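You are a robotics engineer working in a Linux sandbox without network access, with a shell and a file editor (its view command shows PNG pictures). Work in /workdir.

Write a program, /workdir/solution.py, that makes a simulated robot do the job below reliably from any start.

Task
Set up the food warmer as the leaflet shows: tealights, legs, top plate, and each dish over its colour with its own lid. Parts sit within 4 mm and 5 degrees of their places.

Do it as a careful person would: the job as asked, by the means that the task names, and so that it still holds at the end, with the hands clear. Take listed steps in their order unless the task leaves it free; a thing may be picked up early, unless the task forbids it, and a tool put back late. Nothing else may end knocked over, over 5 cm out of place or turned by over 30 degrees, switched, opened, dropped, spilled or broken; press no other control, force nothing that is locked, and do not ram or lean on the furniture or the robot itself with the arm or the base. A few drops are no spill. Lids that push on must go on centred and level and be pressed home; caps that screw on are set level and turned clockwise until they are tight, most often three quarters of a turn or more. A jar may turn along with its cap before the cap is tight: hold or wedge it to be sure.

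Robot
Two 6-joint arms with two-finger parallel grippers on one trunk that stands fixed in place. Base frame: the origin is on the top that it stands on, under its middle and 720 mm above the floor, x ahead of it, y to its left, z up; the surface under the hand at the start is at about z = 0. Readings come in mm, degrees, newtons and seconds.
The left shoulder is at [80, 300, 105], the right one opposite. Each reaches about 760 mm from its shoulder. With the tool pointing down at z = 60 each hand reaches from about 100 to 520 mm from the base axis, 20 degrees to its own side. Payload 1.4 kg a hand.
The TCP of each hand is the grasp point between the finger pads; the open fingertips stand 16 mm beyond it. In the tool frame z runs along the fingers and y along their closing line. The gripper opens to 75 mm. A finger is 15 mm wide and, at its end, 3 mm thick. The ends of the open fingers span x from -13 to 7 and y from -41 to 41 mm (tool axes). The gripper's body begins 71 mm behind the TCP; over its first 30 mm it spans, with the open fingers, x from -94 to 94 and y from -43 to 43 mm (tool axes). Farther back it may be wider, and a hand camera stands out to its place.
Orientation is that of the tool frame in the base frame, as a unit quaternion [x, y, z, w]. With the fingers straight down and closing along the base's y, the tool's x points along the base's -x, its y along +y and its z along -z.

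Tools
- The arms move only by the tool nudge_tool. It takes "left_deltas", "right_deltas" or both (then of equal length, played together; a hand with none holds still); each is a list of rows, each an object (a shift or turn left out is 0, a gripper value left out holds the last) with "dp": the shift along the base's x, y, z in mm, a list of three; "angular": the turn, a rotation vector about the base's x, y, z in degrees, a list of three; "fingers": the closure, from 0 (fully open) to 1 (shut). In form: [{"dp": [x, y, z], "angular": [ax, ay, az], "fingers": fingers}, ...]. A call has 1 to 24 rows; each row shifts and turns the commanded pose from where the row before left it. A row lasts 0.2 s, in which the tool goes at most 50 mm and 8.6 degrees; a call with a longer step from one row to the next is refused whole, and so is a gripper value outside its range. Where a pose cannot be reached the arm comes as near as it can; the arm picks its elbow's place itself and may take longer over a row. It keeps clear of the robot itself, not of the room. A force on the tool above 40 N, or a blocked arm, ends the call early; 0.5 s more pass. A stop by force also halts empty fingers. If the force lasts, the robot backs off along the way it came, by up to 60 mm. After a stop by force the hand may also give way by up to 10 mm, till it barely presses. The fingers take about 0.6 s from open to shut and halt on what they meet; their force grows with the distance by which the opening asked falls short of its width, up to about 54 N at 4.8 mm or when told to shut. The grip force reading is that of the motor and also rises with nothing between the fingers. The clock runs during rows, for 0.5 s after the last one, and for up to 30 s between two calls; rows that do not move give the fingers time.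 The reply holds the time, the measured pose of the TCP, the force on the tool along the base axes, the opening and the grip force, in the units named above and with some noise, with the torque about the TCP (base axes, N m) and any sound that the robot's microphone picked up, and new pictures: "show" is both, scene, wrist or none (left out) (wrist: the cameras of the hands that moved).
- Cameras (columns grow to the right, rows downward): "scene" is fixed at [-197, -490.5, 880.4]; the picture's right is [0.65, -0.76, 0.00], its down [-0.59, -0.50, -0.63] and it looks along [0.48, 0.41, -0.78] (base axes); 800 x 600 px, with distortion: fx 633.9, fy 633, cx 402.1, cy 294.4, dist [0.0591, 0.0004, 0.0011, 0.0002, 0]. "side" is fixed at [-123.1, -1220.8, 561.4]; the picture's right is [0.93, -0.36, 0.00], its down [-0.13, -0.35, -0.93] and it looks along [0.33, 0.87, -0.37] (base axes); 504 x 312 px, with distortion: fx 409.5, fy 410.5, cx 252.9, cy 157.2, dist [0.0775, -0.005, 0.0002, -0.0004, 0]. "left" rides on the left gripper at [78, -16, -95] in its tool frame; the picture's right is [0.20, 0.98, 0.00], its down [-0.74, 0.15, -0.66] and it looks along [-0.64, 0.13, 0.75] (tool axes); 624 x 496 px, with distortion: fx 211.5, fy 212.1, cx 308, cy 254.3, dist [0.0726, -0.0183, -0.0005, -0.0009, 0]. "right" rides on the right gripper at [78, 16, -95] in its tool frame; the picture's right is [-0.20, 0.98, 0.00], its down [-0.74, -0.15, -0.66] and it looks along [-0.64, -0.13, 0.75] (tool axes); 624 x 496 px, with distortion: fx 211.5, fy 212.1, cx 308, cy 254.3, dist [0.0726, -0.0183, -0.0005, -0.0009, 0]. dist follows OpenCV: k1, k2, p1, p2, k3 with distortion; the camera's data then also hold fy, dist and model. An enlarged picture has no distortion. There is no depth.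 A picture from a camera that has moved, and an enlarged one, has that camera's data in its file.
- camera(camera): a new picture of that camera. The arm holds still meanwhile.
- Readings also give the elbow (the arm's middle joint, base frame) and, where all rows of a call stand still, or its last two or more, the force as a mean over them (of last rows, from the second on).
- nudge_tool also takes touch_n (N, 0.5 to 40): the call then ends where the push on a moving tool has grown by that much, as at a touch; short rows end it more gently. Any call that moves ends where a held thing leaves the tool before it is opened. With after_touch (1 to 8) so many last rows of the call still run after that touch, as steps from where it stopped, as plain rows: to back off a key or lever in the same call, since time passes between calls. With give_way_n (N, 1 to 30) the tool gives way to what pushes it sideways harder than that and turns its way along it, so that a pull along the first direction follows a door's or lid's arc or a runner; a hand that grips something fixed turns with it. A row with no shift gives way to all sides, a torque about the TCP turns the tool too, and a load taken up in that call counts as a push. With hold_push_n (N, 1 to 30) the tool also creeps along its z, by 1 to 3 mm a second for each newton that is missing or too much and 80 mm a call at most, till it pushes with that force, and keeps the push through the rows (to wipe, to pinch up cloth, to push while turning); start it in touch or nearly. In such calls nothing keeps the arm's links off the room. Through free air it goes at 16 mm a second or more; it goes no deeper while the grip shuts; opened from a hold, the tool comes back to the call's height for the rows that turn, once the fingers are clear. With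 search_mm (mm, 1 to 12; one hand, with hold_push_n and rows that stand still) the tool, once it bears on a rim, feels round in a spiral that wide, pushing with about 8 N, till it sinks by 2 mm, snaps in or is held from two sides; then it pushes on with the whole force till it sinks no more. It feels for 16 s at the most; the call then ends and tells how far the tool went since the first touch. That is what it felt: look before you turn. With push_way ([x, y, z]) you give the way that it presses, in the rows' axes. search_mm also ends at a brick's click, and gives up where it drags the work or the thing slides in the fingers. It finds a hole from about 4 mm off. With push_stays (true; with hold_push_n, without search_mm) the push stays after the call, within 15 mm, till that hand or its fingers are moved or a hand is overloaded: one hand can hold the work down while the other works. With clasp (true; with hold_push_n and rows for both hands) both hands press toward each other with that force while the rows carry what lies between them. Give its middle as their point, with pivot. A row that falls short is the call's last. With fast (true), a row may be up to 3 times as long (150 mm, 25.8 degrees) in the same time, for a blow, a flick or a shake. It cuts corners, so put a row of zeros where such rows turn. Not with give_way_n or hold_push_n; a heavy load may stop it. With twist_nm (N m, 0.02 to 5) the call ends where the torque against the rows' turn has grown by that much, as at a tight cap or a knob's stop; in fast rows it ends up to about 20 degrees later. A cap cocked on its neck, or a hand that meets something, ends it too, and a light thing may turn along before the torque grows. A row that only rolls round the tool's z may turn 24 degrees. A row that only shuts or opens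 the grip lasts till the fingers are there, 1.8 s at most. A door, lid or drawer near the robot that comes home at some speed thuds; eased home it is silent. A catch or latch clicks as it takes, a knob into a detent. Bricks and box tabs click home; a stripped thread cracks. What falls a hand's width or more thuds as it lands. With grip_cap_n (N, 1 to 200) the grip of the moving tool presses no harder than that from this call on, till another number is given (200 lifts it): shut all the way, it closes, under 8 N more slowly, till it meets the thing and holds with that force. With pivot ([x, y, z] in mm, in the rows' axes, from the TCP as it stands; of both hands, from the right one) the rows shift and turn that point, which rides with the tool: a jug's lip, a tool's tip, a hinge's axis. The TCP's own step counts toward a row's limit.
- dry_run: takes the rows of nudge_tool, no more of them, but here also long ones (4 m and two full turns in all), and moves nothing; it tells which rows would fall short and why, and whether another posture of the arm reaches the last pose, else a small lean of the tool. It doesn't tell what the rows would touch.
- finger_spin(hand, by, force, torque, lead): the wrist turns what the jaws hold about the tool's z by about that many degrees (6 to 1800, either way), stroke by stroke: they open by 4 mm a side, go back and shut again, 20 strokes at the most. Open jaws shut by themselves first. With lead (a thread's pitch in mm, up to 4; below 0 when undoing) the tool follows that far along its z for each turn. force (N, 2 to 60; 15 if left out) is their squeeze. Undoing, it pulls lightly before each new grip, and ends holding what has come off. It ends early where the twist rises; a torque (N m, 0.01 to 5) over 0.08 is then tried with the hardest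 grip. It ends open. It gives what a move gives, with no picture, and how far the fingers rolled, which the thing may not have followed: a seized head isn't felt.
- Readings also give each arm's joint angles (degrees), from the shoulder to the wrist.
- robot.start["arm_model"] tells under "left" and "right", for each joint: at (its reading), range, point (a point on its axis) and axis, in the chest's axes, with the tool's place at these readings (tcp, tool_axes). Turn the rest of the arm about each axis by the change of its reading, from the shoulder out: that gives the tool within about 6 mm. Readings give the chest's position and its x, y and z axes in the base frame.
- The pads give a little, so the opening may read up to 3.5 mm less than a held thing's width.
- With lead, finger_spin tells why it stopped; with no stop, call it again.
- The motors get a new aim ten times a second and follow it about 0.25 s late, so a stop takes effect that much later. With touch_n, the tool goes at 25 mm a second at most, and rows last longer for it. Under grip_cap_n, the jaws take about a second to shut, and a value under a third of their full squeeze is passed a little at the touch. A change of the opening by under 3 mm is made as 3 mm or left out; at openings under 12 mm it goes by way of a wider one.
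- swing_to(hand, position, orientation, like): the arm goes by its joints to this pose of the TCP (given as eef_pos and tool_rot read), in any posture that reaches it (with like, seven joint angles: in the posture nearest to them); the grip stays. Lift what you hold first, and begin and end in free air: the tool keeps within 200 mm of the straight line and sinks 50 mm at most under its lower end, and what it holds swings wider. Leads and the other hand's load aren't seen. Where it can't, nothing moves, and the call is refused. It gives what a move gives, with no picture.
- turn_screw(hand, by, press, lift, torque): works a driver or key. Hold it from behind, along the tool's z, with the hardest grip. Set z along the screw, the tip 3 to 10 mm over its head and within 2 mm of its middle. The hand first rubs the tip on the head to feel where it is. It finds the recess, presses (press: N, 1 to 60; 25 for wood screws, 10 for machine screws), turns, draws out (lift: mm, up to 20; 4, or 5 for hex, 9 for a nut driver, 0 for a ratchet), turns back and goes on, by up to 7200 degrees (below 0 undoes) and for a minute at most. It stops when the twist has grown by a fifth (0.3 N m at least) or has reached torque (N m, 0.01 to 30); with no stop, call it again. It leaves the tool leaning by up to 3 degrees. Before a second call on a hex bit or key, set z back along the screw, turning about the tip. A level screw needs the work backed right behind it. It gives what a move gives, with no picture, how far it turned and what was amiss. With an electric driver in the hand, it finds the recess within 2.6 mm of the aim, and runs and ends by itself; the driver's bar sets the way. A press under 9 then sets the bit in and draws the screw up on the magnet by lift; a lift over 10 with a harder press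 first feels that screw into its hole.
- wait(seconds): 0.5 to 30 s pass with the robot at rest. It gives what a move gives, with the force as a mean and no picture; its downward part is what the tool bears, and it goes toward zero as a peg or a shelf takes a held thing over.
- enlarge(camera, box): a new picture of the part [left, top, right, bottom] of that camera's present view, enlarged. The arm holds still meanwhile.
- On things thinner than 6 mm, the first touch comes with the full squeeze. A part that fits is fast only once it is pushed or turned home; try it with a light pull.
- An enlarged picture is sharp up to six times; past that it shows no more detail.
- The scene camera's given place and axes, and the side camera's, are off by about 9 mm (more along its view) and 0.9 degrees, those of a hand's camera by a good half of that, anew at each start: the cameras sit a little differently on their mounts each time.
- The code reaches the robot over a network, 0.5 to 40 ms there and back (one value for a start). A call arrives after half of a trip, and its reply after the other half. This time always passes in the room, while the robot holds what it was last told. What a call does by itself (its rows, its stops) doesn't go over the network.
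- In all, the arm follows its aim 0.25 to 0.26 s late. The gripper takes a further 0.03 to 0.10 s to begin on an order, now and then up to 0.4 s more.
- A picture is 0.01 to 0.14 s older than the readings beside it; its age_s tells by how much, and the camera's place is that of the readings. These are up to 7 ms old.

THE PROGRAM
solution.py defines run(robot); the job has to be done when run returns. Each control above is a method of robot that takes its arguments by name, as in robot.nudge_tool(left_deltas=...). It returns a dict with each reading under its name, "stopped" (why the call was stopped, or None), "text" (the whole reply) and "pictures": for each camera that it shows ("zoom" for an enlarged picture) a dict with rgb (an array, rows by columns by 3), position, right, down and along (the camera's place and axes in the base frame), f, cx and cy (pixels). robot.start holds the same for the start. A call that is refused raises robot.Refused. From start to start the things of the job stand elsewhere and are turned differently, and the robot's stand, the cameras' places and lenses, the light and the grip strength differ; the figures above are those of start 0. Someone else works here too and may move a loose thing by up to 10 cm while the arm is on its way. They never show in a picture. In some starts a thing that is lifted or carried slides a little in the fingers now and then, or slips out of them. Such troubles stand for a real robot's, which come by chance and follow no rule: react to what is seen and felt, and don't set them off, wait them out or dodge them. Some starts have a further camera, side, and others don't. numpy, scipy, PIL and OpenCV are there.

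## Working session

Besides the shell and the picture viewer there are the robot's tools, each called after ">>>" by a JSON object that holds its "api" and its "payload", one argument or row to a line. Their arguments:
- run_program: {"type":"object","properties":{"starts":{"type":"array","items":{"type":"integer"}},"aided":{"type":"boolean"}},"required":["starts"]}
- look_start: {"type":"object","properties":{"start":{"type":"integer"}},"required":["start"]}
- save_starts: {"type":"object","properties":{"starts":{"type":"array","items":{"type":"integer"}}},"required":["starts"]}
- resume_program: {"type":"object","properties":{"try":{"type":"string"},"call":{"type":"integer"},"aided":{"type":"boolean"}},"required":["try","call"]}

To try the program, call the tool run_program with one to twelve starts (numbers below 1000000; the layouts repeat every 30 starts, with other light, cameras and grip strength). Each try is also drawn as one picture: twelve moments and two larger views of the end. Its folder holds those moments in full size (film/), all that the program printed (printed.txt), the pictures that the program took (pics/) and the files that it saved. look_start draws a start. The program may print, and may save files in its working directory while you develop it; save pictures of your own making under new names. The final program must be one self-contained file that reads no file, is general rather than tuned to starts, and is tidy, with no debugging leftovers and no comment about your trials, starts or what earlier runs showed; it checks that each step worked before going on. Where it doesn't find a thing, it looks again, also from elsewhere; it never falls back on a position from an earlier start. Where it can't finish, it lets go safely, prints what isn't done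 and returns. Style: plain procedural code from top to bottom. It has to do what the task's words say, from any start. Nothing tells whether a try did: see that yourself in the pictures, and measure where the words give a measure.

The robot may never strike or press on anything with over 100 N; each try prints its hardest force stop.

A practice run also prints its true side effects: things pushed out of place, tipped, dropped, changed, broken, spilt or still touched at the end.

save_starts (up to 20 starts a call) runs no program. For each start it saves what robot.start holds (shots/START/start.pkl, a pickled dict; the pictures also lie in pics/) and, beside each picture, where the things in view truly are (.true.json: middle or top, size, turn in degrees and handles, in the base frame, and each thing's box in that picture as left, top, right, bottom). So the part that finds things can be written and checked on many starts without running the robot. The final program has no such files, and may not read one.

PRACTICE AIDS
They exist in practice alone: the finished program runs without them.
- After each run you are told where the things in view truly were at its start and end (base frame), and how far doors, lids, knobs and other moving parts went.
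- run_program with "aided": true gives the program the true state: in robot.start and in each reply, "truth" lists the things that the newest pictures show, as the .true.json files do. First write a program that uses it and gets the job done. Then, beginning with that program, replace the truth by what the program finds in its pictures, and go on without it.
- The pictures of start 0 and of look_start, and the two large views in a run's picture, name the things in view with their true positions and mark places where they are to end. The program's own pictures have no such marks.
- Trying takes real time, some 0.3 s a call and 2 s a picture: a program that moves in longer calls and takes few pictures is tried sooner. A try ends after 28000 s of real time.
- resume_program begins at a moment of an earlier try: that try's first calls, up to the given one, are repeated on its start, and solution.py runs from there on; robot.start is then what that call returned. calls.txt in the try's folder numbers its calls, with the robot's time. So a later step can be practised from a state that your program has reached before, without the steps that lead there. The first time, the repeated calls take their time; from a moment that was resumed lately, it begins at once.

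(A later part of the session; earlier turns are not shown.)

```bash
cd /workdir && cat src/1_models.py src/2_vision.py
```

```text
"""Sets up the food warmer: tealights, legs, top plate, dishes, lids.

The outlines of the known parts are fitted to the hand cameras' pictures. That tells where the parts are and
where the hands truly are, and the difference from the motors' readings is learnt on the way. Lengths are in mm,
angles in degrees, and a pose is a 4 x 4 matrix in the base frame.
"""
from itertools import product

import cv2
import numpy as np
from numpy.linalg import inv, norm
from scipy.linalg import block_diag
from scipy.spatial import Delaunay
from scipy.spatial.transform import Rotation

SIDES = ("left", "right")
COLOURS = ("red", "yellow", "green")


# ---------------------------------------------------------------------------------------------------- poses

def pose(position=(0, 0, 0), rotation=np.eye(3)):
    T = np.zeros(np.broadcast_shapes(np.shape(position)[:-1], np.shape(rotation)[:-2]) + (4, 4))
    T[..., :3, :3], T[..., :3, 3], T[..., 3, 3] = rotation, position, 1
    return T


def turn(degrees):
    degrees = np.asarray(degrees, float)
    return Rotation.from_rotvec(degrees.reshape(-1, 3), degrees=True).as_matrix().reshape(degrees.shape + (3,))


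def upright(x, y, z, yaw=0.0):
    return pose((x, y, z), turn((0, 0, yaw)))


def yaw_of(T):
    return np.degrees(np.arctan2(T[1, 0], T[0, 0]))


def levelled(T):
    return upright(*T[:3, 3], yaw_of(T))


def tilt_of(T):
    return np.degrees(np.arccos(np.clip(T[2, 2], -1, 1)))


def apply(T, points):
    if T.ndim > 2:
        return np.asarray(points, float) @ T[..., :3, :3].swapaxes(-1, -2) + T[..., None, :3, 3]
    return np.asarray(points, float) @ T[:3, :3].T + T[:3, 3]


def shifted(T, step):
    """T moved by step[:3] and turned about its own origin by step[3:], both in base axes."""
    step = np.asarray(step, float)
    return pose(T[..., :3, 3] + step[..., :3], turn(step[..., 3:]) @ T[..., :3, :3])


def raised(T, height):
    return pose(np.multiply.outer(height, (0, 0, 1))) @ T


def spun(angles):
    return pose(rotation=turn(np.multiply.outer(angles, (0, 0, 1))))


def gap(goal, T):
    """The step that takes T to goal."""
    rotation = Rotation.from_matrix(goal[:3, :3] @ T[:3, :3].T)
    return np.r_[goal[:3, 3] - T[:3, 3], rotation.as_rotvec(degrees=True)]


# ---------------------------------------------------------------------------------------------------- meshes

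# For each paint its usual colour, and how far its brightness and its two colour balances stray from that.
PAINTS = {
    "table": ((160, 146, 136), (0.25, 0.08, 0.10)), "wood": ((155, 119, 77), (0.22, 0.07, 0.11)),
    "black": ((47, 41, 37), (0.28, 0.12, 0.16)), "steel": ((127, 111, 92), (0.20, 0.07, 0.09)),
    "walnut": ((78, 46, 25), (0.22, 0.14, 0.22)), "brass": ((125, 84, 22), (0.25, 0.14, 0.35)),
    "wax": ((190, 170, 143), (0.17, 0.07, 0.11)), "glaze": ((132, 119, 102), (0.30, 0.10, 0.16)),
    "red": ((145, 47, 36), (0.28, 0.42, 0.20)), "yellow": ((180, 130, 30), (0.25, 0.12, 0.45)),
    "green": ((56, 95, 45), (0.28, 0.28, 0.25)), "finger": ((52, 47, 44), (0.28, 0.12, 0.16)),
    "foil": ((110, 88, 62), (1, 1, 1)), "unknown": ((128, 128, 128), (1, 1, 1)),
}
PAINT_ID = {name: i for i, name in enumerate(PAINTS)}
UNSURE = [PAINT_ID["foil"], PAINT_ID["unknown"]]
GLOSSY = [PAINT_ID["black"], PAINT_ID["walnut"], PAINT_ID["steel"]]


def circle(radius, z, centre=(0, 0), n=36):
    angles = np.arange(n) * 2 * np.pi / n
    radius *= 1 + (np.pi / n) ** 2 / 3
    return np.c_[centre[0] + radius * np.cos(angles), centre[1] + radius * np.sin(angles), np.full(n, z)]


def rectangle(x0, x1, y0, y1, z):
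    return np.array([(x0, y0, z), (x1, y0, z), (x1, y1, z), (x0, y1, z)], float)


def loft(rings, paints):
    """A skin over anticlockwise rings of points, listed from the bottom up, as points, faces and their paints."""
    n = len(rings[0])
    faces, face_paints = [], []
    for level in range(len(rings) - 1):
        for i in range(n):
            a, b = level * n + i, level * n + (i + 1) % n
            faces += [(a, b, b + n), (a, b + n, a + n)]
            face_paints += [PAINT_ID[paints if isinstance(paints, str) else paints[level]]] * 2
    return np.vstack(rings), np.array(faces), np.array(face_paints)


def lathe(profile, paints, centre=(0, 0), n=36):
    return loft([circle(radius, z, centre, n) for radius, z in profile], paints)


def solid(rings, paint):
    bottom, top = (np.tile(rings[i].mean(axis=0), (len(rings[i]), 1)) for i in (0, -1))
    return loft([bottom] + rings + [top], paint)


def box(x0, x1, y0, y1, z0, z1, paint):
    return solid([rectangle(x0, x1, y0, y1, z) for z in (z0, z1)], paint)


def sheet(border, holes, paint):
    """A flat piece with round holes."""
    points = np.vstack([border] + holes)
    faces = Delaunay(points[:, :2]).simplices
    ring_of = np.concatenate([np.full(len(ring), i) for i, ring in enumerate([border] + holes)])[faces]
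    faces = faces[(ring_of.min(axis=1) == 0) | (ring_of.min(axis=1) != ring_of.max(axis=1))]
    return points, faces, np.full(len(faces), PAINT_ID[paint])


def mesh(*pieces):
    """Joins pieces into one shape that knows its edges and the faces beside each."""
    offsets = np.cumsum([0] + [len(piece[0]) for piece in pieces])
    points, merged = np.unique(np.vstack([piece[0] for piece in pieces]).round(4) + 0.0, axis=0, return_inverse=True)
    faces = merged.ravel()[np.vstack([piece[1] + offset for piece, offset in zip(pieces, offsets)])]
    normals = np.cross(points[faces[:, 1]] - points[faces[:, 0]], points[faces[:, 2]] - points[faces[:, 0]])
    real = norm(normals, axis=1) > 1e-6
    beside = {}
    for i, face in enumerate(faces[real]):
        for k in range(3):
            beside.setdefault(tuple(sorted((face[k], face[k - 1]))), []).append(i)
    middle = (points.min(axis=0) + points.max(axis=0)) / 2
    return {"points": points, "faces": faces[real], "normals": normals[real],
            "paints": np.concatenate([piece[2] for piece in pieces])[real],
            "edges": np.array(list(beside)), "beside": np.array([(pair[0], pair[-1]) for pair in beside.values()]),
            "middle": middle, "radius": norm(points - middle, axis=1).max()}


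# ---------------------------------------------------------------------------------------------------- the kit
# A part's own frame has its origin under its middle. Board, base and plate are long along y, a leg along x.

BOARD_TOP = 8.0
BOARD_HALF = (165, 460)
BASE_TOP = 14.0
BAYS = (98, 0, -98)
SLOTS = (158, -158)
MARK_X = -50
LEG_HEIGHT = 75.0
PLATE_THICKNESS = 4.0
PLATE_RAILS = 12.0
HANDLES = (172, -172)
HANDLE_HEIGHT = 35.0
DISH_UNDER_RIM = 34.0
DISH_HEIGHT = 38.0
LID_SKIRT = 8.0
LEAFLET_LEAN = 24.0


def shape_of(kind, colour=None):
    """The mesh of a part. For the base, colour lists the marks of its bays."""
    if kind == "board":
        return mesh(box(-164.7, 164.7, -459.6, 459.6, -BOARD_TOP, 0, "wood"))
    if kind == "base":
        marks = [sheet(rectangle(MARK_X - 5, MARK_X + 5, y - 25, y + 25, BASE_TOP + 0.3), [], paint)
                 for y, paint in zip(BAYS, colour or ())]
        slots = [box(-50, 50, y - 11.5, y + 11.5, BASE_TOP, 26, "black") for y in SLOTS]
        return mesh(box(-59.5, 59.5, -179.6, 179.6, 0, BASE_TOP, "black"), *marks, *slots)
    if kind == "plate":
        top = PLATE_THICKNESS + 0.2
        holes = [circle(39, top, (0, y)) for y in BAYS]
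        holes += [circle(4.4, top, (x, y), 8) for x in (-36, 36) for y in SLOTS]
        handles = [box(x0, x1, y - 4.5, y + 4.5, z0, z1, "unknown") for y in HANDLES
                   for x0, x1, z0, z1 in ((-33, 33, 30, 40), (-33, -24, 4, 29), (24, 33, 4, 29))]
        return mesh(sheet(rectangle(-56, 56, -180, 180, top), holes, "steel"), *handles)
    if kind == "dish":
        profile = [(0, 0), (32.5, 0), (37.5, 34), (45.9, 34), (45.9, 38), (34.8, 38.3), (30, 3), (0, 3)]
        return mesh(lathe(profile, ["foil", "foil", colour, colour, colour, "glaze", "glaze"]))
    if kind == "lid":
        profile = [(0, 0), (32, 0), (33, 8), (41.8, 8), (41.8, 10.4), (24, 16), (5, 19), (5, 30), (10.5, 32.5),
                   (10.5, 39.5), (7, 42), (0, 42)]
        return mesh(lathe(profile, [colour] * 6 + ["foil"] + ["black"] * 4, n=32))
    if kind == "tealight":
        return mesh(lathe([(0, 0), (19, 0), (18.5, 16.5), (0, 16.5)], ["foil", "foil", "wax"], n=24))
    pins = [lathe([(3.3, LEG_HEIGHT), (3.3, 87.5), (1.5, 89.6), (0, 89.6)], "brass", (x, 0), 8) for x in (-36, 36)]
    return mesh(box(-45, 45, -7, 7, 0, LEG_HEIGHT + 0.2, "walnut"), *pins)


# The room that a part takes, as upright blocks: x, y, half length, half width, rounding, bottom, top.
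# The first block of the board, the base and the plate is a floor that the fingertips may come down to.
BLOCKS = {
    "board": [(0, 0, 2000, 2000, 0, -60, PLATE_RAILS)],
    "base": [(0, 0, 60, 180, 0, 0, BASE_TOP)] + [(0, y, 50, 12, 0, 0, 26) for y in SLOTS],
    "plate": [(0, 0, 56, 180, 0, 0, PLATE_THICKNESS)] + [(0, y, 33, 5, 0, 0, 40) for y in HANDLES],
    "dish": [(0, 0, 0, 0, 46, 0, DISH_HEIGHT)],
    "lid": [(0, 0, 0, 0, 42, 0, 17), (0, 0, 0, 0, 11, 0, 42)],
    "tealight": [(0, 0, 0, 0, 19, 0, 20)],
    "leg": [(0, 0, 45, 7, 0, 0, LEG_HEIGHT), (0, 0, 40, 6, 0, 0, 90)],
}
FLOORS = ("board", "base", "plate")
ROUND = ("dish", "lid", "tealight")

# Where a part's own paint should (weight > 0) and shouldn't show: weight, height, a rectangle (x, y, half length,
# half width) and the band of distances from that rectangle's border.
TEMPLATES = {
    "board": [(1, 0, (0, 0, *BOARD_HALF), (-30, 0)), (-1, 0, (0, 0, *BOARD_HALF), (5, 30))],
    "base": [(1, 14, (0, 0, 60, 180), (-60, -3)), (-1, 14, (0, 0, 60, 180), (6, 22))],
    "plate": [(1, 4, (0, 0, 56, 180), (-15, -2)), (-0.55, 4, (0, 0, 56, 180), (3, 15))]
             + [(-0.15, 4, (0, y, 0, 0), (0, 35)) for y in BAYS],
    "dish": [(1, 38, (0, 0, 0, 0), (36, 45)), (-0.7, 38, (0, 0, 0, 0), (0, 31)), (-0.3, 38, (0, 0, 0, 0), (50, 58))],
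    "lid": [(1, 12, (0, 0, 0, 0), (20, 40)), (-1, 12, (0, 0, 0, 0), (46, 54))],
    "tealight": [(1, 16, (0, 0, 0, 0), (0, 16)), (-1, 16, (0, 0, 0, 0), (22, 28))],
    "leg": [(1 / 3, z, (0, 0, 42, 4), (-5, 1)) for z in (20, 45, 72)] + [(-0.4, 95, (0, 0, 25, 4), (-5, 1))]
           + [(-0.3, 72, (x, 0, 0, 0), (0, 5)) for x in (-55, 55)],
}
OWN_PAINT = {"board": "wood", "base": "black", "plate": "steel", "tealight": "wax", "leg": "walnut"}

# A finger's cross sections in the tool frame: z, from x, to x, and from y, to y beyond its pad.
FINGER = [(-58, -45, 5.5, 3.6, 27.3), (-45, -42, 5.7, 2.8, 21.8), (-25, -40, 6, 1.6, 12.9),
          (-6, -24, 5, 0.1, 6.8), (10, -11.8, 6, 0, 3.7), (16, -5.2, 5.7, 0, 2.5)]
FINGERTIP = 16.0
FULL_OPENING = 75.0


def gripper_shape(opening):
    fingers = [solid([rectangle(x0, x1, *sorted((way * (opening / 2 + y0), way * (opening / 2 + y1))), z)
                      for z, x0, x1, y0, y1 in FINGER], "finger") for way in (1, -1)]
    return mesh(*fingers, box(-100, 12, -68, 68, -150, -54, "unknown"))


def distance_to_rectangle(x, y, half_x, half_y):
    x, y = np.abs(x) - half_x, np.abs(y) - half_y
    return np.hypot(np.maximum(x, 0), np.maximum(y, 0)) + np.minimum(np.maximum(x, y), 0)


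# ---------------------------------------------------------------------------------------------------- pictures

def tones(rgb):
    """Brightness and two colour balances, on a scale on which exposure and colour cast only add a constant."""
    logs = np.log(np.asarray(rgb, np.float32) + 12)
    return logs @ np.array([[0.2, 1.2, 0.0], [0.2, -1.2, 1.2], [0.2, 0.0, -1.2]], np.float32)


TONES = tones([colour for colour, _ in PAINTS.values()])
SPREADS = np.array([spread for _, spread in PAINTS.values()])


def camera_of(picture):
    axes = np.array([picture["right"], picture["down"], picture["along"]]).T
    return pose(picture["position"], Rotation.from_matrix(axes).as_matrix())


def lens_of(picture):
    K = np.array([[picture["f"], 0, picture["cx"]], [0, picture.get("fy", picture["f"]), picture["cy"]], [0, 0, 1]])
    return K, np.array(picture.get("dist", np.zeros(5)), float)


def project(lens, points):
    """Pixels of points in the camera's frame; those far outside the view become -1000."""
    K, (k1, k2, p1, p2, _) = lens
    z = np.maximum(points[..., 2], 1e-3)
    x, y = points[..., 0] / z, points[..., 1] / z
    rr = x * x + y * y
    radial = 1 + k1 * rr + k2 * rr * rr
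    u = K[0, 0] * (x * radial + 2 * p1 * x * y + p2 * (rr + 2 * x * x)) + K[0, 2]
    v = K[1, 1] * (y * radial + p1 * (rr + 2 * y * y) + 2 * p2 * x * y) + K[1, 2]
    return np.where((rr < 3.2)[..., None], np.stack([u, v], axis=-1), -1000.0)


def rays_of(lens, pixels):
    flat = cv2.undistortPoints(np.asarray(pixels, float).reshape(-1, 1, 2), *lens).reshape(-1, 2)
    return np.c_[flat, np.ones(len(flat))]


def sample(image, pixels):
    pixels = pixels.astype(np.float32)
    return cv2.remap(image, pixels[..., 0], pixels[..., 1], cv2.INTER_LINEAR)


def likeness(view, paint):
    """How much each pixel looks like that paint, from 0 to 1."""
    off = (view["tones"] - view["cast"] - TONES[PAINT_ID[paint]]) / SPREADS[PAINT_ID[paint]]
    return (1 / (1 + (np.sum(off * off, axis=-1) / 3) ** 3)).astype(np.float32)


def colour_cast(views):
    """What a camera adds to all tones, judged by the board's wood, the commonest colour of its sort."""
    off = np.vstack([view["tones"][:240:4, ::4].reshape(-1, 3) for view in views]) - TONES[PAINT_ID["wood"]]
    middle = np.zeros(3)
    for width in (2.0, 1.5, 1.0, 1.0, 1.0):
        middle = np.median(off[norm((off - middle) / (0.3, 0.1, 0.14), axis=1) < width], axis=0)
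    return middle


def trace(scene, rays):
    """For each ray the depth, the index in the scene and the paint of the first face that it meets."""
    depth = np.full(len(rays), 1e5)
    owner = np.full(len(rays), -1)
    paint = np.full(len(rays), PAINT_ID["table"])
    unit = rays / norm(rays, axis=1, keepdims=True)
    for index, (shape, T) in enumerate(scene):
        near = np.flatnonzero(norm(np.cross(unit, apply(T, shape["middle"])), axis=1) < shape["radius"])
        corners = apply(T, shape["points"])[shape["faces"]]
        front = np.flatnonzero(np.linalg.det(corners) < -1e-3)
        if len(near) and len(front):
            weights = rays[near].astype(np.float32) @ inv(corners[front]).astype(np.float32).transpose(2, 1, 0)
            closeness = np.where(weights.min(axis=0) >= -1e-9, weights.sum(axis=0), 0)
            reach = 1 / np.maximum(closeness.max(axis=1), 1e-6)
            first = reach < depth[near]
            depth[near[first]], owner[near[first]] = reach[first], index
            paint[near[first]] = shape["paints"][front[closeness.argmax(axis=1)[first]]]
    return depth, owner, paint


def outline(shape, T, focal, spacing=6):
    """Points along the silhouette and the paint borders of a shape at T, their directions and their weights."""
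    sight, size = inv(T)[:3, 3] - shape["points"][shape["faces"]].mean(axis=1), norm(shape["normals"], axis=1)
    slant = np.sum(shape["normals"] * sight, axis=1) / size / norm(sight, axis=1)
    facing = slant > 0
    mirroring = np.isin(shape["paints"], GLOSSY) & (size > 600) & (slant < 0.22)
    sure = facing & ~np.isin(shape["paints"], UNSURE) & ~mirroring
    a, b = shape["beside"].T
    border = (a == b) | (facing[a] != facing[b]) | (shape["paints"][a] != shape["paints"][b])
    ends = shape["points"][shape["edges"][border & (sure[a] | sure[b])]]
    start, along = ends[:, 0], ends[:, 1] - ends[:, 0]
    length = norm(along, axis=1)
    shares = length * focal / np.maximum(norm(apply(T, start + along / 2), axis=1), 60) / spacing
    counts = np.minimum(np.ceil(shares), 120).astype(int)
    edge = np.repeat(np.arange(len(ends)), counts)
    fraction = (np.arange(len(edge)) - np.repeat(np.cumsum(counts) - counts, counts) + 0.5) / counts[edge]
    return (start[edge] + along[edge] * fraction[:, None], along[edge] / length[edge, None],
            np.minimum(shares / counts, 1)[edge])


def expected_edges(view, scene, count):
    """The edges of the scene's first so many shapes that should show, with the paints on their two sides."""
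    height, width = view["rgb"].shape[:2]
    table = []
    for index, (shape, T) in enumerate(scene[:count]):
        local, direction, weight = outline(shape, T, view["lens"][0][0, 0])
        table.append(np.c_[np.full(len(local), index), weight, apply(T, local), apply(T, local + 0.2 * direction)])
    table = np.vstack(table)
    pixels = project(view["lens"], table[:, 2:5])
    tangents = project(view["lens"], table[:, 5:8]) - pixels
    inside = np.all((pixels > 6) & (pixels < (width - 7, height - 7)), axis=1) & (norm(tangents, axis=1) > 1e-6)
    if not inside.any():
        return None
    table, pixels, tangents = table[inside], pixels[inside], tangents[inside]
    index, depth = table[:, 0].astype(int), table[:, 4]
    normals = tangents[:, ::-1] * (1, -1) / norm(tangents, axis=1, keepdims=True)
    probes = pixels + np.array([-3.0, -0.6, 0.6, 3.0])[:, None, None] * normals
    reach, owner, paint = (a.reshape(4, -1) for a in trace(scene, rays_of(view["lens"], probes)))
    own = (owner[1:3] == index) & (np.abs(reach[1:3] - depth) < 4 + 0.03 * depth)
    clean = own.any(axis=0) & (reach[1:3].min(axis=0) > 0.97 * depth - 4)
    clean &= (paint[0] == paint[1]) & (paint[2] == paint[3]) & ~(paint == PAINT_ID["unknown"]).any(axis=0)
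    clean &= norm(TONES[paint[1]] - TONES[paint[2]], axis=1) > 0.15
    flip = ~own[0] | np.isin(paint[1], UNSURE)
    edges = {"index": index, "weight": table[:, 1], "points": table[:, 2:5], "pixels": pixels,
             "normals": np.where(flip[:, None], -normals, normals),
             "inner": np.where(flip, paint[2], paint[1]), "outer": np.where(flip, paint[1], paint[2])}
    return {key: value[clean] for key, value in edges.items()} if clean.any() else None


def match_edges(view, edges, reach):
    """How far along its normal (pixels, up to its reach) the picture shows each expected edge, and how clearly."""
    widest = np.ceil(reach.max()) + 3
    steps = np.arange(-widest, widest + 0.1, 0.5)
    normals = edges["normals"][:, None]
    line = edges["pixels"][:, None] + steps[:, None] * normals
    colours = sum(sample(view["rgb"], line + side * normals[..., ::-1] * (1, -1)) for side in (-1.2, 0, 1.2)) / 3
    tone = tones(colours) - view["cast"]
    change = tone[:, 8:] - tone[:, :-8]
    expected = TONES[edges["outer"]] - TONES[edges["inner"]]
    size = norm(expected, axis=1, keepdims=True)
    along = np.einsum("nsc,nc->ns", change, expected / size)
    across = norm(change - along[..., None] * (expected / size)[:, None], axis=2)
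    any_backdrop = (edges["inner"] == PAINT_ID["finger"])[:, None]
    contrast = np.where(any_backdrop, norm(change, axis=2) / 0.5, (along - 0.4 * across) / size)
    off_tone = norm((tone[:, :-8] - TONES[edges["inner"]][:, None]) / SPREADS[edges["inner"]][:, None], axis=2)
    score = contrast / (1 + (off_tone / 3) ** 4)
    peak = (score[:, 1:-1] >= score[:, :-2]) & (score[:, 1:-1] >= score[:, 2:])
    peak &= np.abs(steps[5:-5]) <= reach[:, None] + 0.5
    nearness = np.exp(-0.5 * (steps[5:-5] / (reach[:, None] + 1)) ** 2)
    best = np.argmax(np.where(peak, np.minimum(score[:, 1:-1], 0.8) * nearness, -1), axis=1)
    rows = np.arange(len(best))
    window = colours[rows[:, None], best[:, None] + np.arange(11)]
    jump = window[:, -2:].mean(axis=1) - window[:, :2].mean(axis=1)
    slope = np.einsum("nsc,nc->ns", np.diff(window, axis=1), jump)
    slope = np.maximum(slope - 0.25 * slope.max(axis=1, keepdims=True), 0) + 1e-9
    offset = steps[best + 5] + slope @ (np.arange(10) - 4.5) * 0.5 / slope.sum(axis=1)
    return offset, np.clip((score[rows, best + 1] - 0.15) / 0.3, 0, 1) * peak[rows, best]


def edge_rates(view, edges, camera, pivots):
    """Pixels that each edge moves along its normal for each mm and degree of a step about its pivot."""
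    moves = [project(view["lens"], edges["points"] + 0.01 * axis) - edges["pixels"] for axis in np.eye(3)]
    rates = np.sum(np.array(moves) * edges["normals"], axis=2).T / 0.01 @ camera[:3, :3].T
    return np.c_[rates, np.radians(np.cross(apply(camera, edges["points"]) - pivots, rates))]


def fit(views, doubt, things, reaches):
    """Fits the hands' poses in the views and the things' poses to the pictures.

    doubt is the covariance of the views' poses, and a thing's slack tells how far it may be off. Returns the
    poses of the views and then the things, their covariance, and for each thing how much of its outline should
    show and which share of that does.
    """
    first = [view["tool"] for view in views] + [thing["T"] for thing in things]
    poses = list(first)
    prior = block_diag(doubt, *[np.diag(np.square(thing["slack"])) for thing in things])
    prior_weight = information = inv(prior)
    shown, support = np.zeros(len(things)), np.zeros(len(things))
    for widest in reaches:
        found = []
        for v, view in enumerate(views):
            camera = poses[v] @ view["mount"]
            scene = [(thing["shape"], inv(camera) @ T) for thing, T in zip(things, poses[len(views):])]
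            edges = expected_edges(view, scene + view["in_front"], len(things))
            if edges is not None:
                rates = np.zeros((len(edges["index"]), len(poses), 6))
                column = len(views) + edges["index"]
                rates[:, v] = -edge_rates(view, edges, camera, poses[v][:3, 3])
                rates[np.arange(len(column)), column] = edge_rates(view, edges, camera, np.array(poses)[column, :3, 3])
                rates = rates.reshape(len(column), -1)
                reach = np.minimum(widest, 2 + 2.5 * np.sqrt(np.sum(rates @ prior * rates, axis=1)))
                found.append((rates, *match_edges(view, edges, reach), reach, edges["weight"], edges["index"]))
        if not found:
            break
        rates, offset, clarity, reach, weight, index = (np.concatenate(column) for column in zip(*found))
        pull = prior_weight @ np.concatenate([gap(a, b) for a, b in zip(first, poses)])
        step = np.zeros(len(prior))
        for shrink in 0.9 * 0.75 ** np.arange(6):
            scale = np.maximum(reach * shrink, 0.9)
            trust = weight * clarity / (1 + ((offset - rates @ step) / scale) ** 2) ** 2 / np.minimum(scale, 2) ** 2
            information = prior_weight + rates.T @ (rates * trust[:, None])
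            step = np.linalg.solve(information, pull + rates.T @ (trust * offset))
        poses = [shifted(T, part) for T, part in zip(poses, step.reshape(-1, 6))]
        matched = (clarity > 0.3) & (np.abs(offset - rates @ step) < 1.3)
        shown = np.bincount(index, weight, len(things))
        support = np.bincount(index, weight * matched, len(things)) / np.maximum(shown, 1e-6)
    return poses, inv(information), shown, support


# ---------------------------------------------------------------------------------------------------- finding things

CELL = 3.0
GROUND = np.stack(np.meshgrid(np.arange(0, 720, CELL), np.arange(-690, 690, CELL), indexing="ij"), axis=-1)

# How far a pose may be off: x, y, z in mm, then the turns about x, y, z in degrees.
FIXED = (0.01,) * 6
SETTLED = (0.3, 0.3, 0.05, 0.02, 0.02, 0.1)
NEAR = (1.5, 1.5, 0.05, 0.02, 0.02, 1)
ROUGH = (8, 8, 0.05, 0.02, 0.02, 5)
GRIPPED = (1, 1, 0.7, 1.5, 1.5, 1.5)
LOOSE = (3, 3, 2.5, 3, 3, 3)
TUMBLED = (8, 8, 8, 10, 10, 10)


def slack_for(kind, slack):
    """A round thing's turn doesn't show, and a long thing is seldom far off in angle."""
    scale = (1, 1, 1, 1, 1, 0.001) if kind in ROUND else (1, 1, 1, 0.4, 1, 0.4) if kind in FLOORS else 1
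    return np.maximum(np.multiply(slack, scale), 0.01)


def new_thing(name, kind, colour=None):
    return {"name": name, "kind": kind, "colour": colour, "shape": shape_of(kind, colour), "T": None, "seen": False}


def ground_map(views, likenesses, z):
    """The likeness that the views give to each cell of the level plane at z, and whether any of them sees it."""
    total, weights = np.zeros(GROUND.shape[:2], np.float32), np.zeros(GROUND.shape[:2], np.float32)
    for view, like in zip(views, likenesses):
        points = apply(inv(view["tool"] @ view["mount"]), np.dstack([GROUND, np.full(GROUND.shape[:2], z)]))
        pixels = project(view["lens"], points)
        weight = sample(view["free"], pixels) * 1e5 / np.sum(points * points, axis=-1)
        total += weight * sample(like, pixels)
        weights += weight
    return total / np.maximum(weights, 1e-3), weights > 0.05


def guesses(views, thing, floor):
    """Poses at which the pictures' colours speak for such a thing standing on a floor that high, best first."""
    kind, template = thing["kind"], TEMPLATES[thing["kind"]]
    likenesses = [likeness(view, OWN_PAINT.get(kind, thing["colour"])) for view in views]
    maps = {z: ground_map(views, likenesses, floor + z) for z in {entry[1] for entry in template}}
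    yaws = [0] if kind in ROUND else range(-30, 31, 2) if kind == "board" else range(-90, 90, 5)
    half = int(thing["shape"]["radius"] / CELL) + 12
    x, y = np.mgrid[-half:half + 1, -half:half + 1] * CELL
    scores = np.zeros((len(yaws),) + GROUND.shape[:2], np.float32)
    for score, yaw in zip(scores, np.radians(yaws)):
        u, v = x * np.cos(yaw) + y * np.sin(yaw), y * np.cos(yaw) - x * np.sin(yaw)
        for weight, z, (mid_x, mid_y, half_x, half_y), (near, far) in template:
            distance = distance_to_rectangle(u - mid_x, v - mid_y, half_x, half_y)
            band = ((distance >= near) & (distance <= far)).astype(np.float32)
            like, seen = maps[z]
            like = np.where(seen, like, np.float32(0.15))
            score += weight / band.sum() * cv2.filter2D(like, -1, band, borderType=cv2.BORDER_CONSTANT)
    best = scores.max(axis=0)
    peaks = np.argwhere((best == cv2.dilate(best, np.ones((9, 9)))) & (best > 0.2))
    peaks = sorted(map(tuple, peaks), key=lambda peak: -best[peak])
    return [upright(*GROUND[peak], floor, yaws[scores[(slice(None),) + peak].argmax()]) for peak in peaks]


def refit(views, thing, others, T, slack):
    """Fits one thing alone, from T on, with the cameras and the other things held still: its support and pose."""
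    steady = [dict(view, in_front=view["in_front"] + [
        (other["shape"], inv(view["tool"] @ view["mount"]) @ other["T"]) for other in others]) for view in views]
    trial = dict(thing, T=T, slack=slack_for(thing["kind"], slack))
    reaches = (24, 16, 12, 8, 5, 3, 2) if slack == TUMBLED else (12, 8, 5, 3, 2)
    poses, _, shown, support = fit(steady, np.eye(6 * len(views)) * 0.002, [trial], reaches)
    return support[0] if shown[0] > 5 else 0, poses[-1]


def find(views, thing, others, floor):
    """Looks all over the views for the thing standing on a floor that high: its support and pose."""
    tries = [(0, None)]
    for T in guesses(views, thing, floor):
        taken = any(other["kind"] == thing["kind"] and other["colour"] == thing["colour"] and
                    norm(other["T"][:2, 3] - T[:2, 3]) < 28 for other in others)
        on_board = all(distance_to_rectangle(*apply(inv(other["T"]), T[:3, 3])[:2], *BOARD_HALF) < 100
                       for other in others if other["kind"] == "board")
        if on_board and not taken and len(tries) < 4 and tries[-1][0] < 0.7:
            tries.append(refit(views, thing, others, T, ROUGH))
    return max(tries, key=lambda entry: entry[0])


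def read_marks(views, base):
    """Turns the base's frame so that its marks lie at -x, and notes their colours bay by bay."""
    maps = {colour: ground_map(views, [likeness(view, colour) for view in views], base["T"][2, 3] + BASE_TOP)[0]
            for colour in COLOURS}
    for T in (base["T"], base["T"] @ upright(0, 0, 0, 180)):
        marks = []
        for y in BAYS:
            points = apply(T, [(MARK_X + dx, y + dy, 0) for dx in (-2, 0, 2) for dy in range(-18, 19, 4)])
            cells = (points[None, :, :2] - GROUND[0, 0])[..., ::-1] / CELL
            marks += [colour for colour in COLOURS if sample(maps[colour], cells).mean() > 0.3]
        if sorted(marks) == sorted(COLOURS):
            base.update(T=T, colour=marks, shape=shape_of("base", marks))
            return True
    return False
```

```bash
cd /workdir && cat src/3_arms.py src/4_motion.py
```

```text
# ---------------------------------------------------------------------------------------------------- arms

def read_tool(reply, side):
    return pose(reply[side + "_eef_pos"], Rotation.from_quat(reply[side + "_tool_rot"]).as_matrix())


def new_arm(start, side):
    """An arm's measures from the robot's own model, and what will be learnt about its errors."""
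    model = start["arm_model"][side]
    points = np.array(model["point"])[[0, 1, 3, 4, 5, 6]] + start["chest position"]
    axes = np.array(model["axis"])[[0, 1, 3, 4, 5, 6]]
    tool = pose(np.add(model["tcp"], start["chest position"]), np.array(model["tool_axes"]).T)
    wrist = points[5] + axes[5] * np.dot(points[4] - points[5], axes[5])
    forearm = points[3] - points[2]
    read = read_tool(start, side)
    mount = inv(read) @ camera_of(start["pictures"][side])
    return {"side": side, "foot": points[0, :2], "shoulder": (norm(points[1, :2] - points[0, :2]), points[1, 2]),
            "upper": norm(points[2] - points[1]), "fore": norm(forearm), "drop": norm(points[3] - wrist),
            "wrist": apply(inv(tool), wrist), "pitch_limit": model["range"][4][1], "roll_limit": model["range"][6][1],
            "pitch_zero": model["at"][4] - np.degrees(np.arcsin(forearm[2] / norm(forearm)) + np.arcsin(tool[2, 0])),
            "read_mount": mount, "mount": mount, "cast": np.zeros(3),
            "errors": np.zeros(15), "error_doubt": np.diag(np.square((2.5,) * 6 + (8,) * 3 + DRIFT)),
            "read": read, "aim": read, "last_look": read, "opening": start[side + "_opening"],
            "held": None, "in_hand": None, "outward": 1 if side == "left" else -1}


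# What joint offsets and a steady shift leave unexplained of a hand's error, in mm and degrees.
DRIFT = (0.9, 0.9, 1.1, 0.3, 0.3, 0.25)


def posture(arm, T):
    """For tool poses: how the tool moves with each of the arm's errors, and how many degrees are to spare."""
    tcp, z = T[..., :3, 3], T[..., :3, 2]
    wrist = tcp + T[..., :3, :3] @ arm["wrist"]
    out = wrist - (*arm["foot"], 0)
    out[..., 2] = 0
    out /= norm(out, axis=-1, keepdims=True)
    up = np.broadcast_to((0, 0, 1.0), out.shape)
    across = np.cross(up, out)
    nod = np.cross(z, across)
    nod /= norm(nod, axis=-1, keepdims=True)
    shoulder = (*arm["foot"], arm["shoulder"][1]) + arm["shoulder"][0] * out
    knuckle = wrist + arm["drop"] * np.cross(nod, across)
    span = norm(knuckle - shoulder, axis=-1)
    rise = np.arctan2((knuckle - shoulder)[..., 2], np.sum((knuckle - shoulder) * out, axis=-1))
    a, b = arm["upper"], arm["fore"]
    upper_rise = rise + np.arccos(np.clip((a * a + span * span - b * b) / (2 * a * span), -1, 1))
    fore_rise = rise - np.arccos(np.clip((b * b + span * span - a * a) / (2 * b * span), -1, 1))
    elbow = shoulder + a * (np.cos(upper_rise)[..., None] * out + np.sin(upper_rise)[..., None] * up)
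    pitch = arm["pitch_zero"] + np.degrees(fore_rise - np.arcsin(nod[..., 2]))
    roll = np.degrees(np.arccos(np.clip(-np.sum(T[..., :3, 0] * nod, axis=-1), -1, 1)))
    bend = np.degrees(upper_rise - fore_rise)
    spare = np.minimum.reduce([arm["pitch_limit"] - pitch, arm["roll_limit"] - roll, (bend - 22) / 2, (145 - bend) / 2])
    joints = [(up, shoulder - arm["shoulder"][0] * out), (across, shoulder), (across, elbow), (across, knuckle),
              (nod, wrist), (z, wrist)]
    rates = np.stack([np.concatenate([np.radians(np.cross(axis, tcp - point)), axis], axis=-1)
                      for axis, point in joints], axis=-1)
    steady = np.broadcast_to(np.c_[np.eye(6)[:, :3], np.eye(6)], rates.shape[:-1] + (9,))
    return np.concatenate([rates, steady], axis=-1), spare


def true_pose(arm, read):
    return shifted(read, posture(arm, read)[0] @ arm["errors"])


def reading_for(arm, T):
    """What the motors read when the tool truly is at T."""
    read = T
    for _ in range(3):
        read = shifted(T, -posture(arm, read)[0] @ arm["errors"])
    return read


def tool_of(arm):
    return true_pose(arm, arm["read"])


def spare_at(arm, T):
    return posture(arm, reading_for(arm, T))[1]


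def forget_drift(arm):
    """What the last look told of the hand's drift holds the less, the farther the hand has moved since."""
    step = gap(arm["read"], arm["last_look"])
    keep = np.r_[np.ones(9), np.full(6, 0.9 * np.exp(-norm(step[:3]) / 200 - norm(step[3:]) / 60))]
    arm["errors"] = arm["errors"] * keep
    arm["error_doubt"] = arm["error_doubt"] * np.outer(keep, keep) + np.diag((1 - keep ** 2) * np.r_[[0] * 9, DRIFT] ** 2)
    arm["last_look"] = arm["read"]


def view_of(arm, picture):
    """A hand camera's picture, with the pose of the hand as far as it is known and the gripper in front."""
    read = camera_of(picture) @ inv(arm["read_mount"])
    rgb = picture["rgb"].astype(np.float32)
    gripper = gripper_shape(arm["opening"])
    free = np.ones(rgb.shape[:2], np.float32)
    for face in project(lens_of(picture), apply(inv(arm["mount"]), gripper["points"]))[gripper["faces"]]:
        if face.min() > -500:
            cv2.fillConvexPoly(free, face.round().astype(np.int32), 0)
    free[int(0.78 * len(free)):] = 0
    return {"arm": arm, "rgb": rgb, "tones": tones(cv2.blur(rgb, (2, 2), anchor=(0, 0))), "lens": lens_of(picture),
            "cast": arm["cast"], "read": read, "tool": true_pose(arm, read), "mount": arm["mount"],
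            "in_front": [(gripper, inv(arm["mount"]))], "free": cv2.erode(free, np.ones((7, 7)))}


def calibrate_mount(arm, pictures):
    """Finds how the camera truly sits on the hand, from where it shows the open fingers."""
    views = [dict(view_of(arm, picture), tool=np.eye(4), in_front=[]) for picture in pictures]
    fingers = {"shape": gripper_shape(arm["opening"]), "T": np.eye(4), "slack": (4, 4, 4, 0.3, 0.3, 0.3)}
    poses, _, _, support = fit(views, np.eye(6 * len(views)) * 1e-6, [fingers], (26, 18, 10, 5, 3, 2))
    arm["mount"] = inv(poses[-1]) @ arm["mount"]
    return support[0] > 0.5


def locate(arms, views, things, reaches):
    """Fits the views and the things, and learns from it how the arms' readings err. Returns what fit tells."""
    rates = np.zeros((len(views), 6, len(arms), 15))
    for i, view in enumerate(views):
        view["tool"] = true_pose(view["arm"], view["read"])
        rates[i, :, SIDES.index(view["arm"]["side"])] = posture(view["arm"], view["read"])[0]
    rates = rates.reshape(6 * len(views), -1)
    error_doubt = block_diag(*[arms[side]["error_doubt"] for side in SIDES])
    own = np.tile(DRIFT, len(views)) * (0.7 if len(views) > 2 else 0.15)
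    doubt = rates @ error_doubt @ rates.T + np.diag(own ** 2)
    poses, after, shown, support = fit(views, doubt, things, reaches)
    gain = error_doubt @ rates.T @ inv(doubt)
    lesson = gain @ np.concatenate([gap(T, view["read"]) - gap(view["tool"], view["read"])
                                    for T, view in zip(poses, views)])
    error_doubt -= gain @ (doubt - after[:len(doubt), :len(doubt)]) @ gain.T
    for i, side in enumerate(SIDES):
        arms[side]["errors"] = arms[side]["errors"] + lesson[15 * i:15 * i + 15]
        arms[side]["error_doubt"] = error_doubt[15 * i:15 * i + 15, 15 * i:15 * i + 15]
    for view, T in zip(views, poses):
        view["tool"] = T
    return poses[len(views):], shown, support


# ---------------------------------------------------------------------------------------------------- room to move

def known(job, *but):
    return [thing for thing in job["things"] if thing["T"] is not None and thing not in but]


def holders(job, thing):
    return [side for side in SIDES if job["arms"][side]["held"] is thing]


def hand_points(arm, opening):
    """Points on the fingers, and points on the rest of the hand with its camera, in the tool frame."""
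    sections = [[np.interp(z, np.array(FINGER)[:, 0], column) for column in np.array(FINGER).T]
                for z in (-58, -45, -35, -25, -15, -6, 2, 10, 16)]
    fingers = [(x, way * (opening / 2 + y), z) for z, x0, x1, y0, y1 in sections
               for x in np.linspace(x0, x1, 4) for y in (y0, y1) for way in (1, -1)]
    brackets = [(x, way * (opening / 2 + y), -52) for x in range(-100, -50, 13) for y in (3, 15, 27) for way in (1, -1)]
    body = [(x, y, -71) for x in np.linspace(-94, 10, 8) for y in np.linspace(-50, 50, 8)]
    lens = arm["mount"][:3, 3]
    camera = [lens + (x, y, z) for x in (-12, 0, 12, 24) for y in (-19, -7, 7, 19) for z in (-24, 12)]
    camera += [lens * (share, share, 1) for share in (0.25, 0.4, 0.55, 0.7)]
    return np.array(fingers), np.array(brackets + body + camera)


def underside(kind):
    """Points under a part, out to its rim, in its own frame."""
    _, _, half_x, half_y, rounding, bottom, _ = BLOCKS[kind][0]
    grid = np.mgrid[-1:1:8j, -1:1:8j].reshape(2, -1).T
    spread = grid * (half_x, half_y) + rounding * grid * np.abs(grid).max(axis=1, keepdims=True) / norm(grid, axis=1)[:, None]
    return np.c_[spread, np.full(len(grid), bottom)]


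def blocks_of(thing):
    """An upright frame for the thing, and the blocks that it fills there."""
    if tilt_of(thing["T"]) < 8:
        return levelled(thing["T"]), BLOCKS[thing["kind"]]
    points = apply(thing["T"], thing["shape"]["points"])
    low, high = points.min(axis=0), points.max(axis=0)
    return np.eye(4), [(*(low + high)[:2] / 2, *(high - low)[:2] / 2, 0, low[2], high[2])]


def gaps_to_blocks(things, points, floors=True):
    """How far beside and how far above each block the points are."""
    beside, above = [np.full(points.shape[:-1], 1e3)], [np.full(points.shape[:-1], 1e3)]
    for thing in things:
        frame, blocks = blocks_of(thing)
        u, v, w = np.moveaxis(apply(inv(frame), points), -1, 0)
        for x, y, half_x, half_y, rounding, _, top in blocks[thing["kind"] in FLOORS and not floors:]:
            beside.append(distance_to_rectangle(u - x, v - y, half_x, half_y) - rounding)
            above.append(w - top)
    return np.array(beside), np.array(above)


def gap_to_leaflet(job, points):
    """How far the points are in front of the nearest that the leaflet can lean behind the board."""
    if job["board"]["T"] is None:
        return np.full(points.shape[:-1], 1e3)
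    u, _, w = np.moveaxis(apply(inv(job["board"]["T"]), points), -1, 0)
    lean = np.radians(LEAFLET_LEAN)
    return (BOARD_HALF[0] + 6 - u) * np.cos(lean) + (w + BOARD_TOP) * np.sin(lean)


def room_around(job, things, points, floors=True):
    beside, above = gaps_to_blocks(things, points, floors)
    return np.minimum(np.maximum(beside, above).min(axis=0), gap_to_leaflet(job, points)).min(axis=-1)


def lift_needed(job, arm, tools):
    """How much higher each tool pose has to be for the hand and its load to pass over everything."""
    points = np.vstack(hand_points(arm, arm["opening"]))
    if arm["held"]:
        points = np.vstack([points, apply(arm["in_hand"], underside(arm["held"]["kind"]))])
    points = apply(tools, points)
    beside, above = gaps_to_blocks(known(job, arm["held"]), points)
    over_things = np.where(beside < 20, 14 - above, -1e3).max(axis=0)
    off_leaflet = (7 - gap_to_leaflet(job, points)) / np.sin(np.radians(LEAFLET_LEAN))
    return np.maximum(over_things, off_leaflet).max(axis=-1)


def azimuth(arm, T):
    return np.degrees(np.arctan2(T[..., 1, 3] - arm["foot"][1], T[..., 0, 3] - arm["foot"][0]))


def swung(arm, angles):
    """A turn about the arm's own upright axis."""
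    return pose((*arm["foot"], 0)) @ spun(angles) @ pose((*-arm["foot"], 0))


def leaned(arm, tools, angles):
    """The tool poses with the fingers pointing farther out, which gives the arm more reach and height."""
    bearing = np.radians(azimuth(arm, tools))
    axis = np.stack([np.sin(bearing), -np.cos(bearing), 0 * bearing], axis=-1)
    return shifted(tools, np.concatenate([0 * axis, axis * np.asarray(angles)[..., None]], axis=-1))


def cleared(job, paths):
    """The paths raised over what lies below them, and leaned where one hand needs that to reach."""
    arms = job["arms"]
    first = next(iter(paths.values()))
    along = np.r_[0, np.cumsum(norm(np.diff(first[:, :2, 3], axis=0), axis=1) + 2)]
    apart = np.abs(along - along[:, None])
    lean = np.zeros(len(first))
    for _ in range(14):
        result = {side: leaned(arms[side], path, lean) for side, path in paths.items()}
        lift = np.max([lift_needed(job, arms[side], path) for side, path in result.items()], axis=0)
        height = first[:, 2, 3] + np.maximum(lift, 0)
        height = np.max(height - 0.7 * apart, axis=1)
        height = np.minimum(np.maximum.accumulate(height), np.maximum.accumulate(height[::-1])[::-1])
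        result = {side: raised(path, height - first[:, 2, 3]) for side, path in result.items()}
        spare = np.min([spare_at(arms[side], path) for side, path in result.items()], axis=0)
        if spare.min() > 1.5 or len(paths) > 1:
            break
        lean = np.max(lean + 2.5 * (spare <= 1.5) - 0.2 * apart, axis=1)
    if spare.min() < 0.3:
        raise RuntimeError("no way within reach")
    return result


# ---------------------------------------------------------------------------------------------------- moving

def carried_pose(job, thing):
    """Where the thing is, judged by the one or two hands that hold it."""
    cross = np.vstack([np.eye(3), -np.eye(3)]) * 15
    arms = [job["arms"][side] for side in holders(job, thing)]
    own = np.vstack([apply(inv(arm["in_hand"]), cross) for arm in arms])
    there = np.vstack([apply(tool_of(arm), cross) for arm in arms])
    rotation = Rotation.align_vectors(there - there.mean(axis=0), own - own.mean(axis=0))[0].as_matrix()
    return pose(there.mean(axis=0) - rotation @ own.mean(axis=0), rotation)


def nudge(job, rows, **options):
    """Plays rows, takes in the readings, and notices a stop or a load that has left the fingers."""
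    arms = job["arms"]
    reply = job["robot"].nudge_tool(**{side + "_deltas": part for side, part in rows.items()}, **options)
    cut_short = reply["stopped"] or "out of reach" in reply["text"]
    for side, arm in arms.items():
        arm["read"], arm["opening"] = read_tool(reply, side), reply[side + "_opening"]
        for row in rows.get(side, ()):
            arm["aim"] = shifted(arm["aim"], row.get("dp", [0] * 3) + row.get("angular", [0] * 3))
    if cut_short:
        accept_lag(job, rows)
    for arm in arms.values():
        if arm["held"]:
            arm["held"]["T"] = carried_pose(job, arm["held"])
    for arm in arms.values():
        if arm["held"] and arm["opening"] < 0.4 * GRIPS[arm["held"]["kind"]]["width"]:
            thing, arm["held"] = arm["held"], None
            thing["seen"] = False
            raise RuntimeError(f"the {thing['name']} slipped out")
    if cut_short:
        raise RuntimeError(f"the arm stopped: {reply['stopped'] or 'out of reach'}")


def accept_lag(job, sides):
    """Takes the distance by which these hands now trail their commands as what they do in free air."""
    for side in sides:
        job["arms"][side]["aim"] = job["arms"][side]["read"]


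def play(job, aims, pace):
    """Commands the hands through lists of readings, at no more than pace mm a row."""
    steps = {side: np.array([gap(b, a) for a, b in zip([job["arms"][side]["aim"], *path], path)])
             for side, path in aims.items()}
    sizes = [np.maximum(norm(part[:, :3], axis=1) / pace, norm(part[:, 3:], axis=1) / min(pace / 2, 7))
             for part in steps.values()]
    counts = np.maximum(np.ceil(np.max(sizes, axis=0)), 1).astype(int)
    rows = {side: [{"dp": step[:3].tolist(), "angular": step[3:].tolist()}
                   for step in np.repeat(part / counts[:, None], counts, axis=0)] + [{}] for side, part in steps.items()}
    for first in range(0, counts.sum() + 1, 24):
        nudge(job, {side: part[first:first + 24] for side, part in rows.items()})


def glide(job, paths, pace):
    """Takes the hands through true poses."""
    play(job, {side: reading_for(job["arms"][side], np.reshape(path, (-1, 4, 4))) for side, path in paths.items()}, pace)


def settle(job, goals, within=0.7):
    """Works against the joints' friction until the hands, or the foot of what one holds, are at the goals."""
    glide(job, goals, 6)
    for attempt in range(6):
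        aims, worst = {}, 0
        for side, goal in goals.items():
            arm = job["arms"][side]
            point = pose(arm["in_hand"][:3, 3]) if arm["held"] and len(goals) == 1 else np.eye(4)
            miss = gap(goal @ point, tool_of(arm) @ point)
            miss[2] *= abs(miss[2]) > 1.5 * within
            miss[3:] *= attempt < 2 and norm(miss[3:]) > within
            aims[side] = [shifted(arm["aim"] @ point, miss) @ inv(point)]
            worst = max(worst, norm(miss * (1, 1, 0.5, 1, 1, 1)))
        if attempt > 1 and worst > 3:
            raise RuntimeError("something is in the hand's way")
        if worst < within or attempt == 5:
            break
        play(job, aims, 6)
    accept_lag(job, goals)


def push_along(job, goals, way, step, steered_to):
    """Moves the hands that way in small steps, to the goals or until something bars the way with a few newtons.

    They are kept on their lines while more than steered_to is left to go. Tells how much is left in the end.
    """
    arms = {side: job["arms"][side] for side in goals}

    def misses():
        return {side: gap(goals[side], tool_of(arm))[:3] for side, arm in arms.items()}

    left = nearest = max(miss @ way for miss in misses().values())
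    unstrained, stalls = {side: [arm["aim"]] for side, arm in arms.items()}, 0
    while left > 0.7 and stalls < 4:
        aims = {}
        for side, miss in misses().items():
            move = way * (miss @ way - max(left - step, -0.5)) + (miss - way * (miss @ way)) * 0.7 * (left > steered_to)
            aims[side] = [pose(move) @ arms[side]["aim"]]
        play(job, aims, 6)
        left, stalls = max(miss @ way for miss in misses().values()), stalls + 1
        if left < nearest - 0.6 or left <= 0.7:
            nearest, unstrained, stalls = left, aims, 0
    if stalls:
        play(job, unstrained, 3)
    return left


def travel(job, goals, stay_clear=False):
    """Moves the hands straight up, across above everything, and straight down to the goals."""
    lines = {}
    for side, goal in goals.items():
        arm = job["arms"][side]
        first, last = (azimuth(arm, T) * (len(goals) == 1) for T in (tool_of(arm), goal))
        start = swung(arm, -first) @ tool_of(arm)
        lines[side] = first, last, start, gap(swung(arm, -last) @ goal, start)
    length = max(norm(step[:3]) + 3 * norm(step[3:]) + 6 * abs(last - first) for first, last, _, step in lines.values())
    shares = np.linspace(0, 1, int(length / 20) + 2)
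    paths = cleared(job, {side: swung(job["arms"][side], first + shares * (last - first)) @
                          shifted(start, np.outer(shares, step)) for side, (first, last, start, step) in lines.items()})
    glide(job, paths, 30)
    accept_lag(job, goals)
    if not stay_clear:
        glide(job, goals, 8)


def set_fingers(job, sides, opening, force=200):
    closure = float(np.clip(1 - opening / FULL_OPENING, 0, 1))
    nudge(job, {side: [{"fingers": closure}, {}, {}] for side in sides}, grip_cap_n=force)


def go_to_post(job, side, radius, bearing, height, lean=0):
    """Moves a hand to a place above the things; the bearing counts toward the arm's own side."""
    arm = job["arms"][side]
    post = swung(arm, bearing * arm["outward"]) @ pose((*(arm["foot"] + (radius, 0)), height), DOWN)
    if norm(gap(leaned(arm, post, lean), tool_of(arm))[:2]) > 15:
        travel(job, {side: leaned(arm, post, lean)}, stay_clear=True)


def park(job, sides):
    for side in sides:
        go_to_post(job, side, *PARKING[side])


DOWN = np.diag([-1.0, 1.0, -1.0])
DOWNWARD = DOWN[2]
PARKING = {"left": (200, 10, 160), "right": (200, 40, 160)}
```

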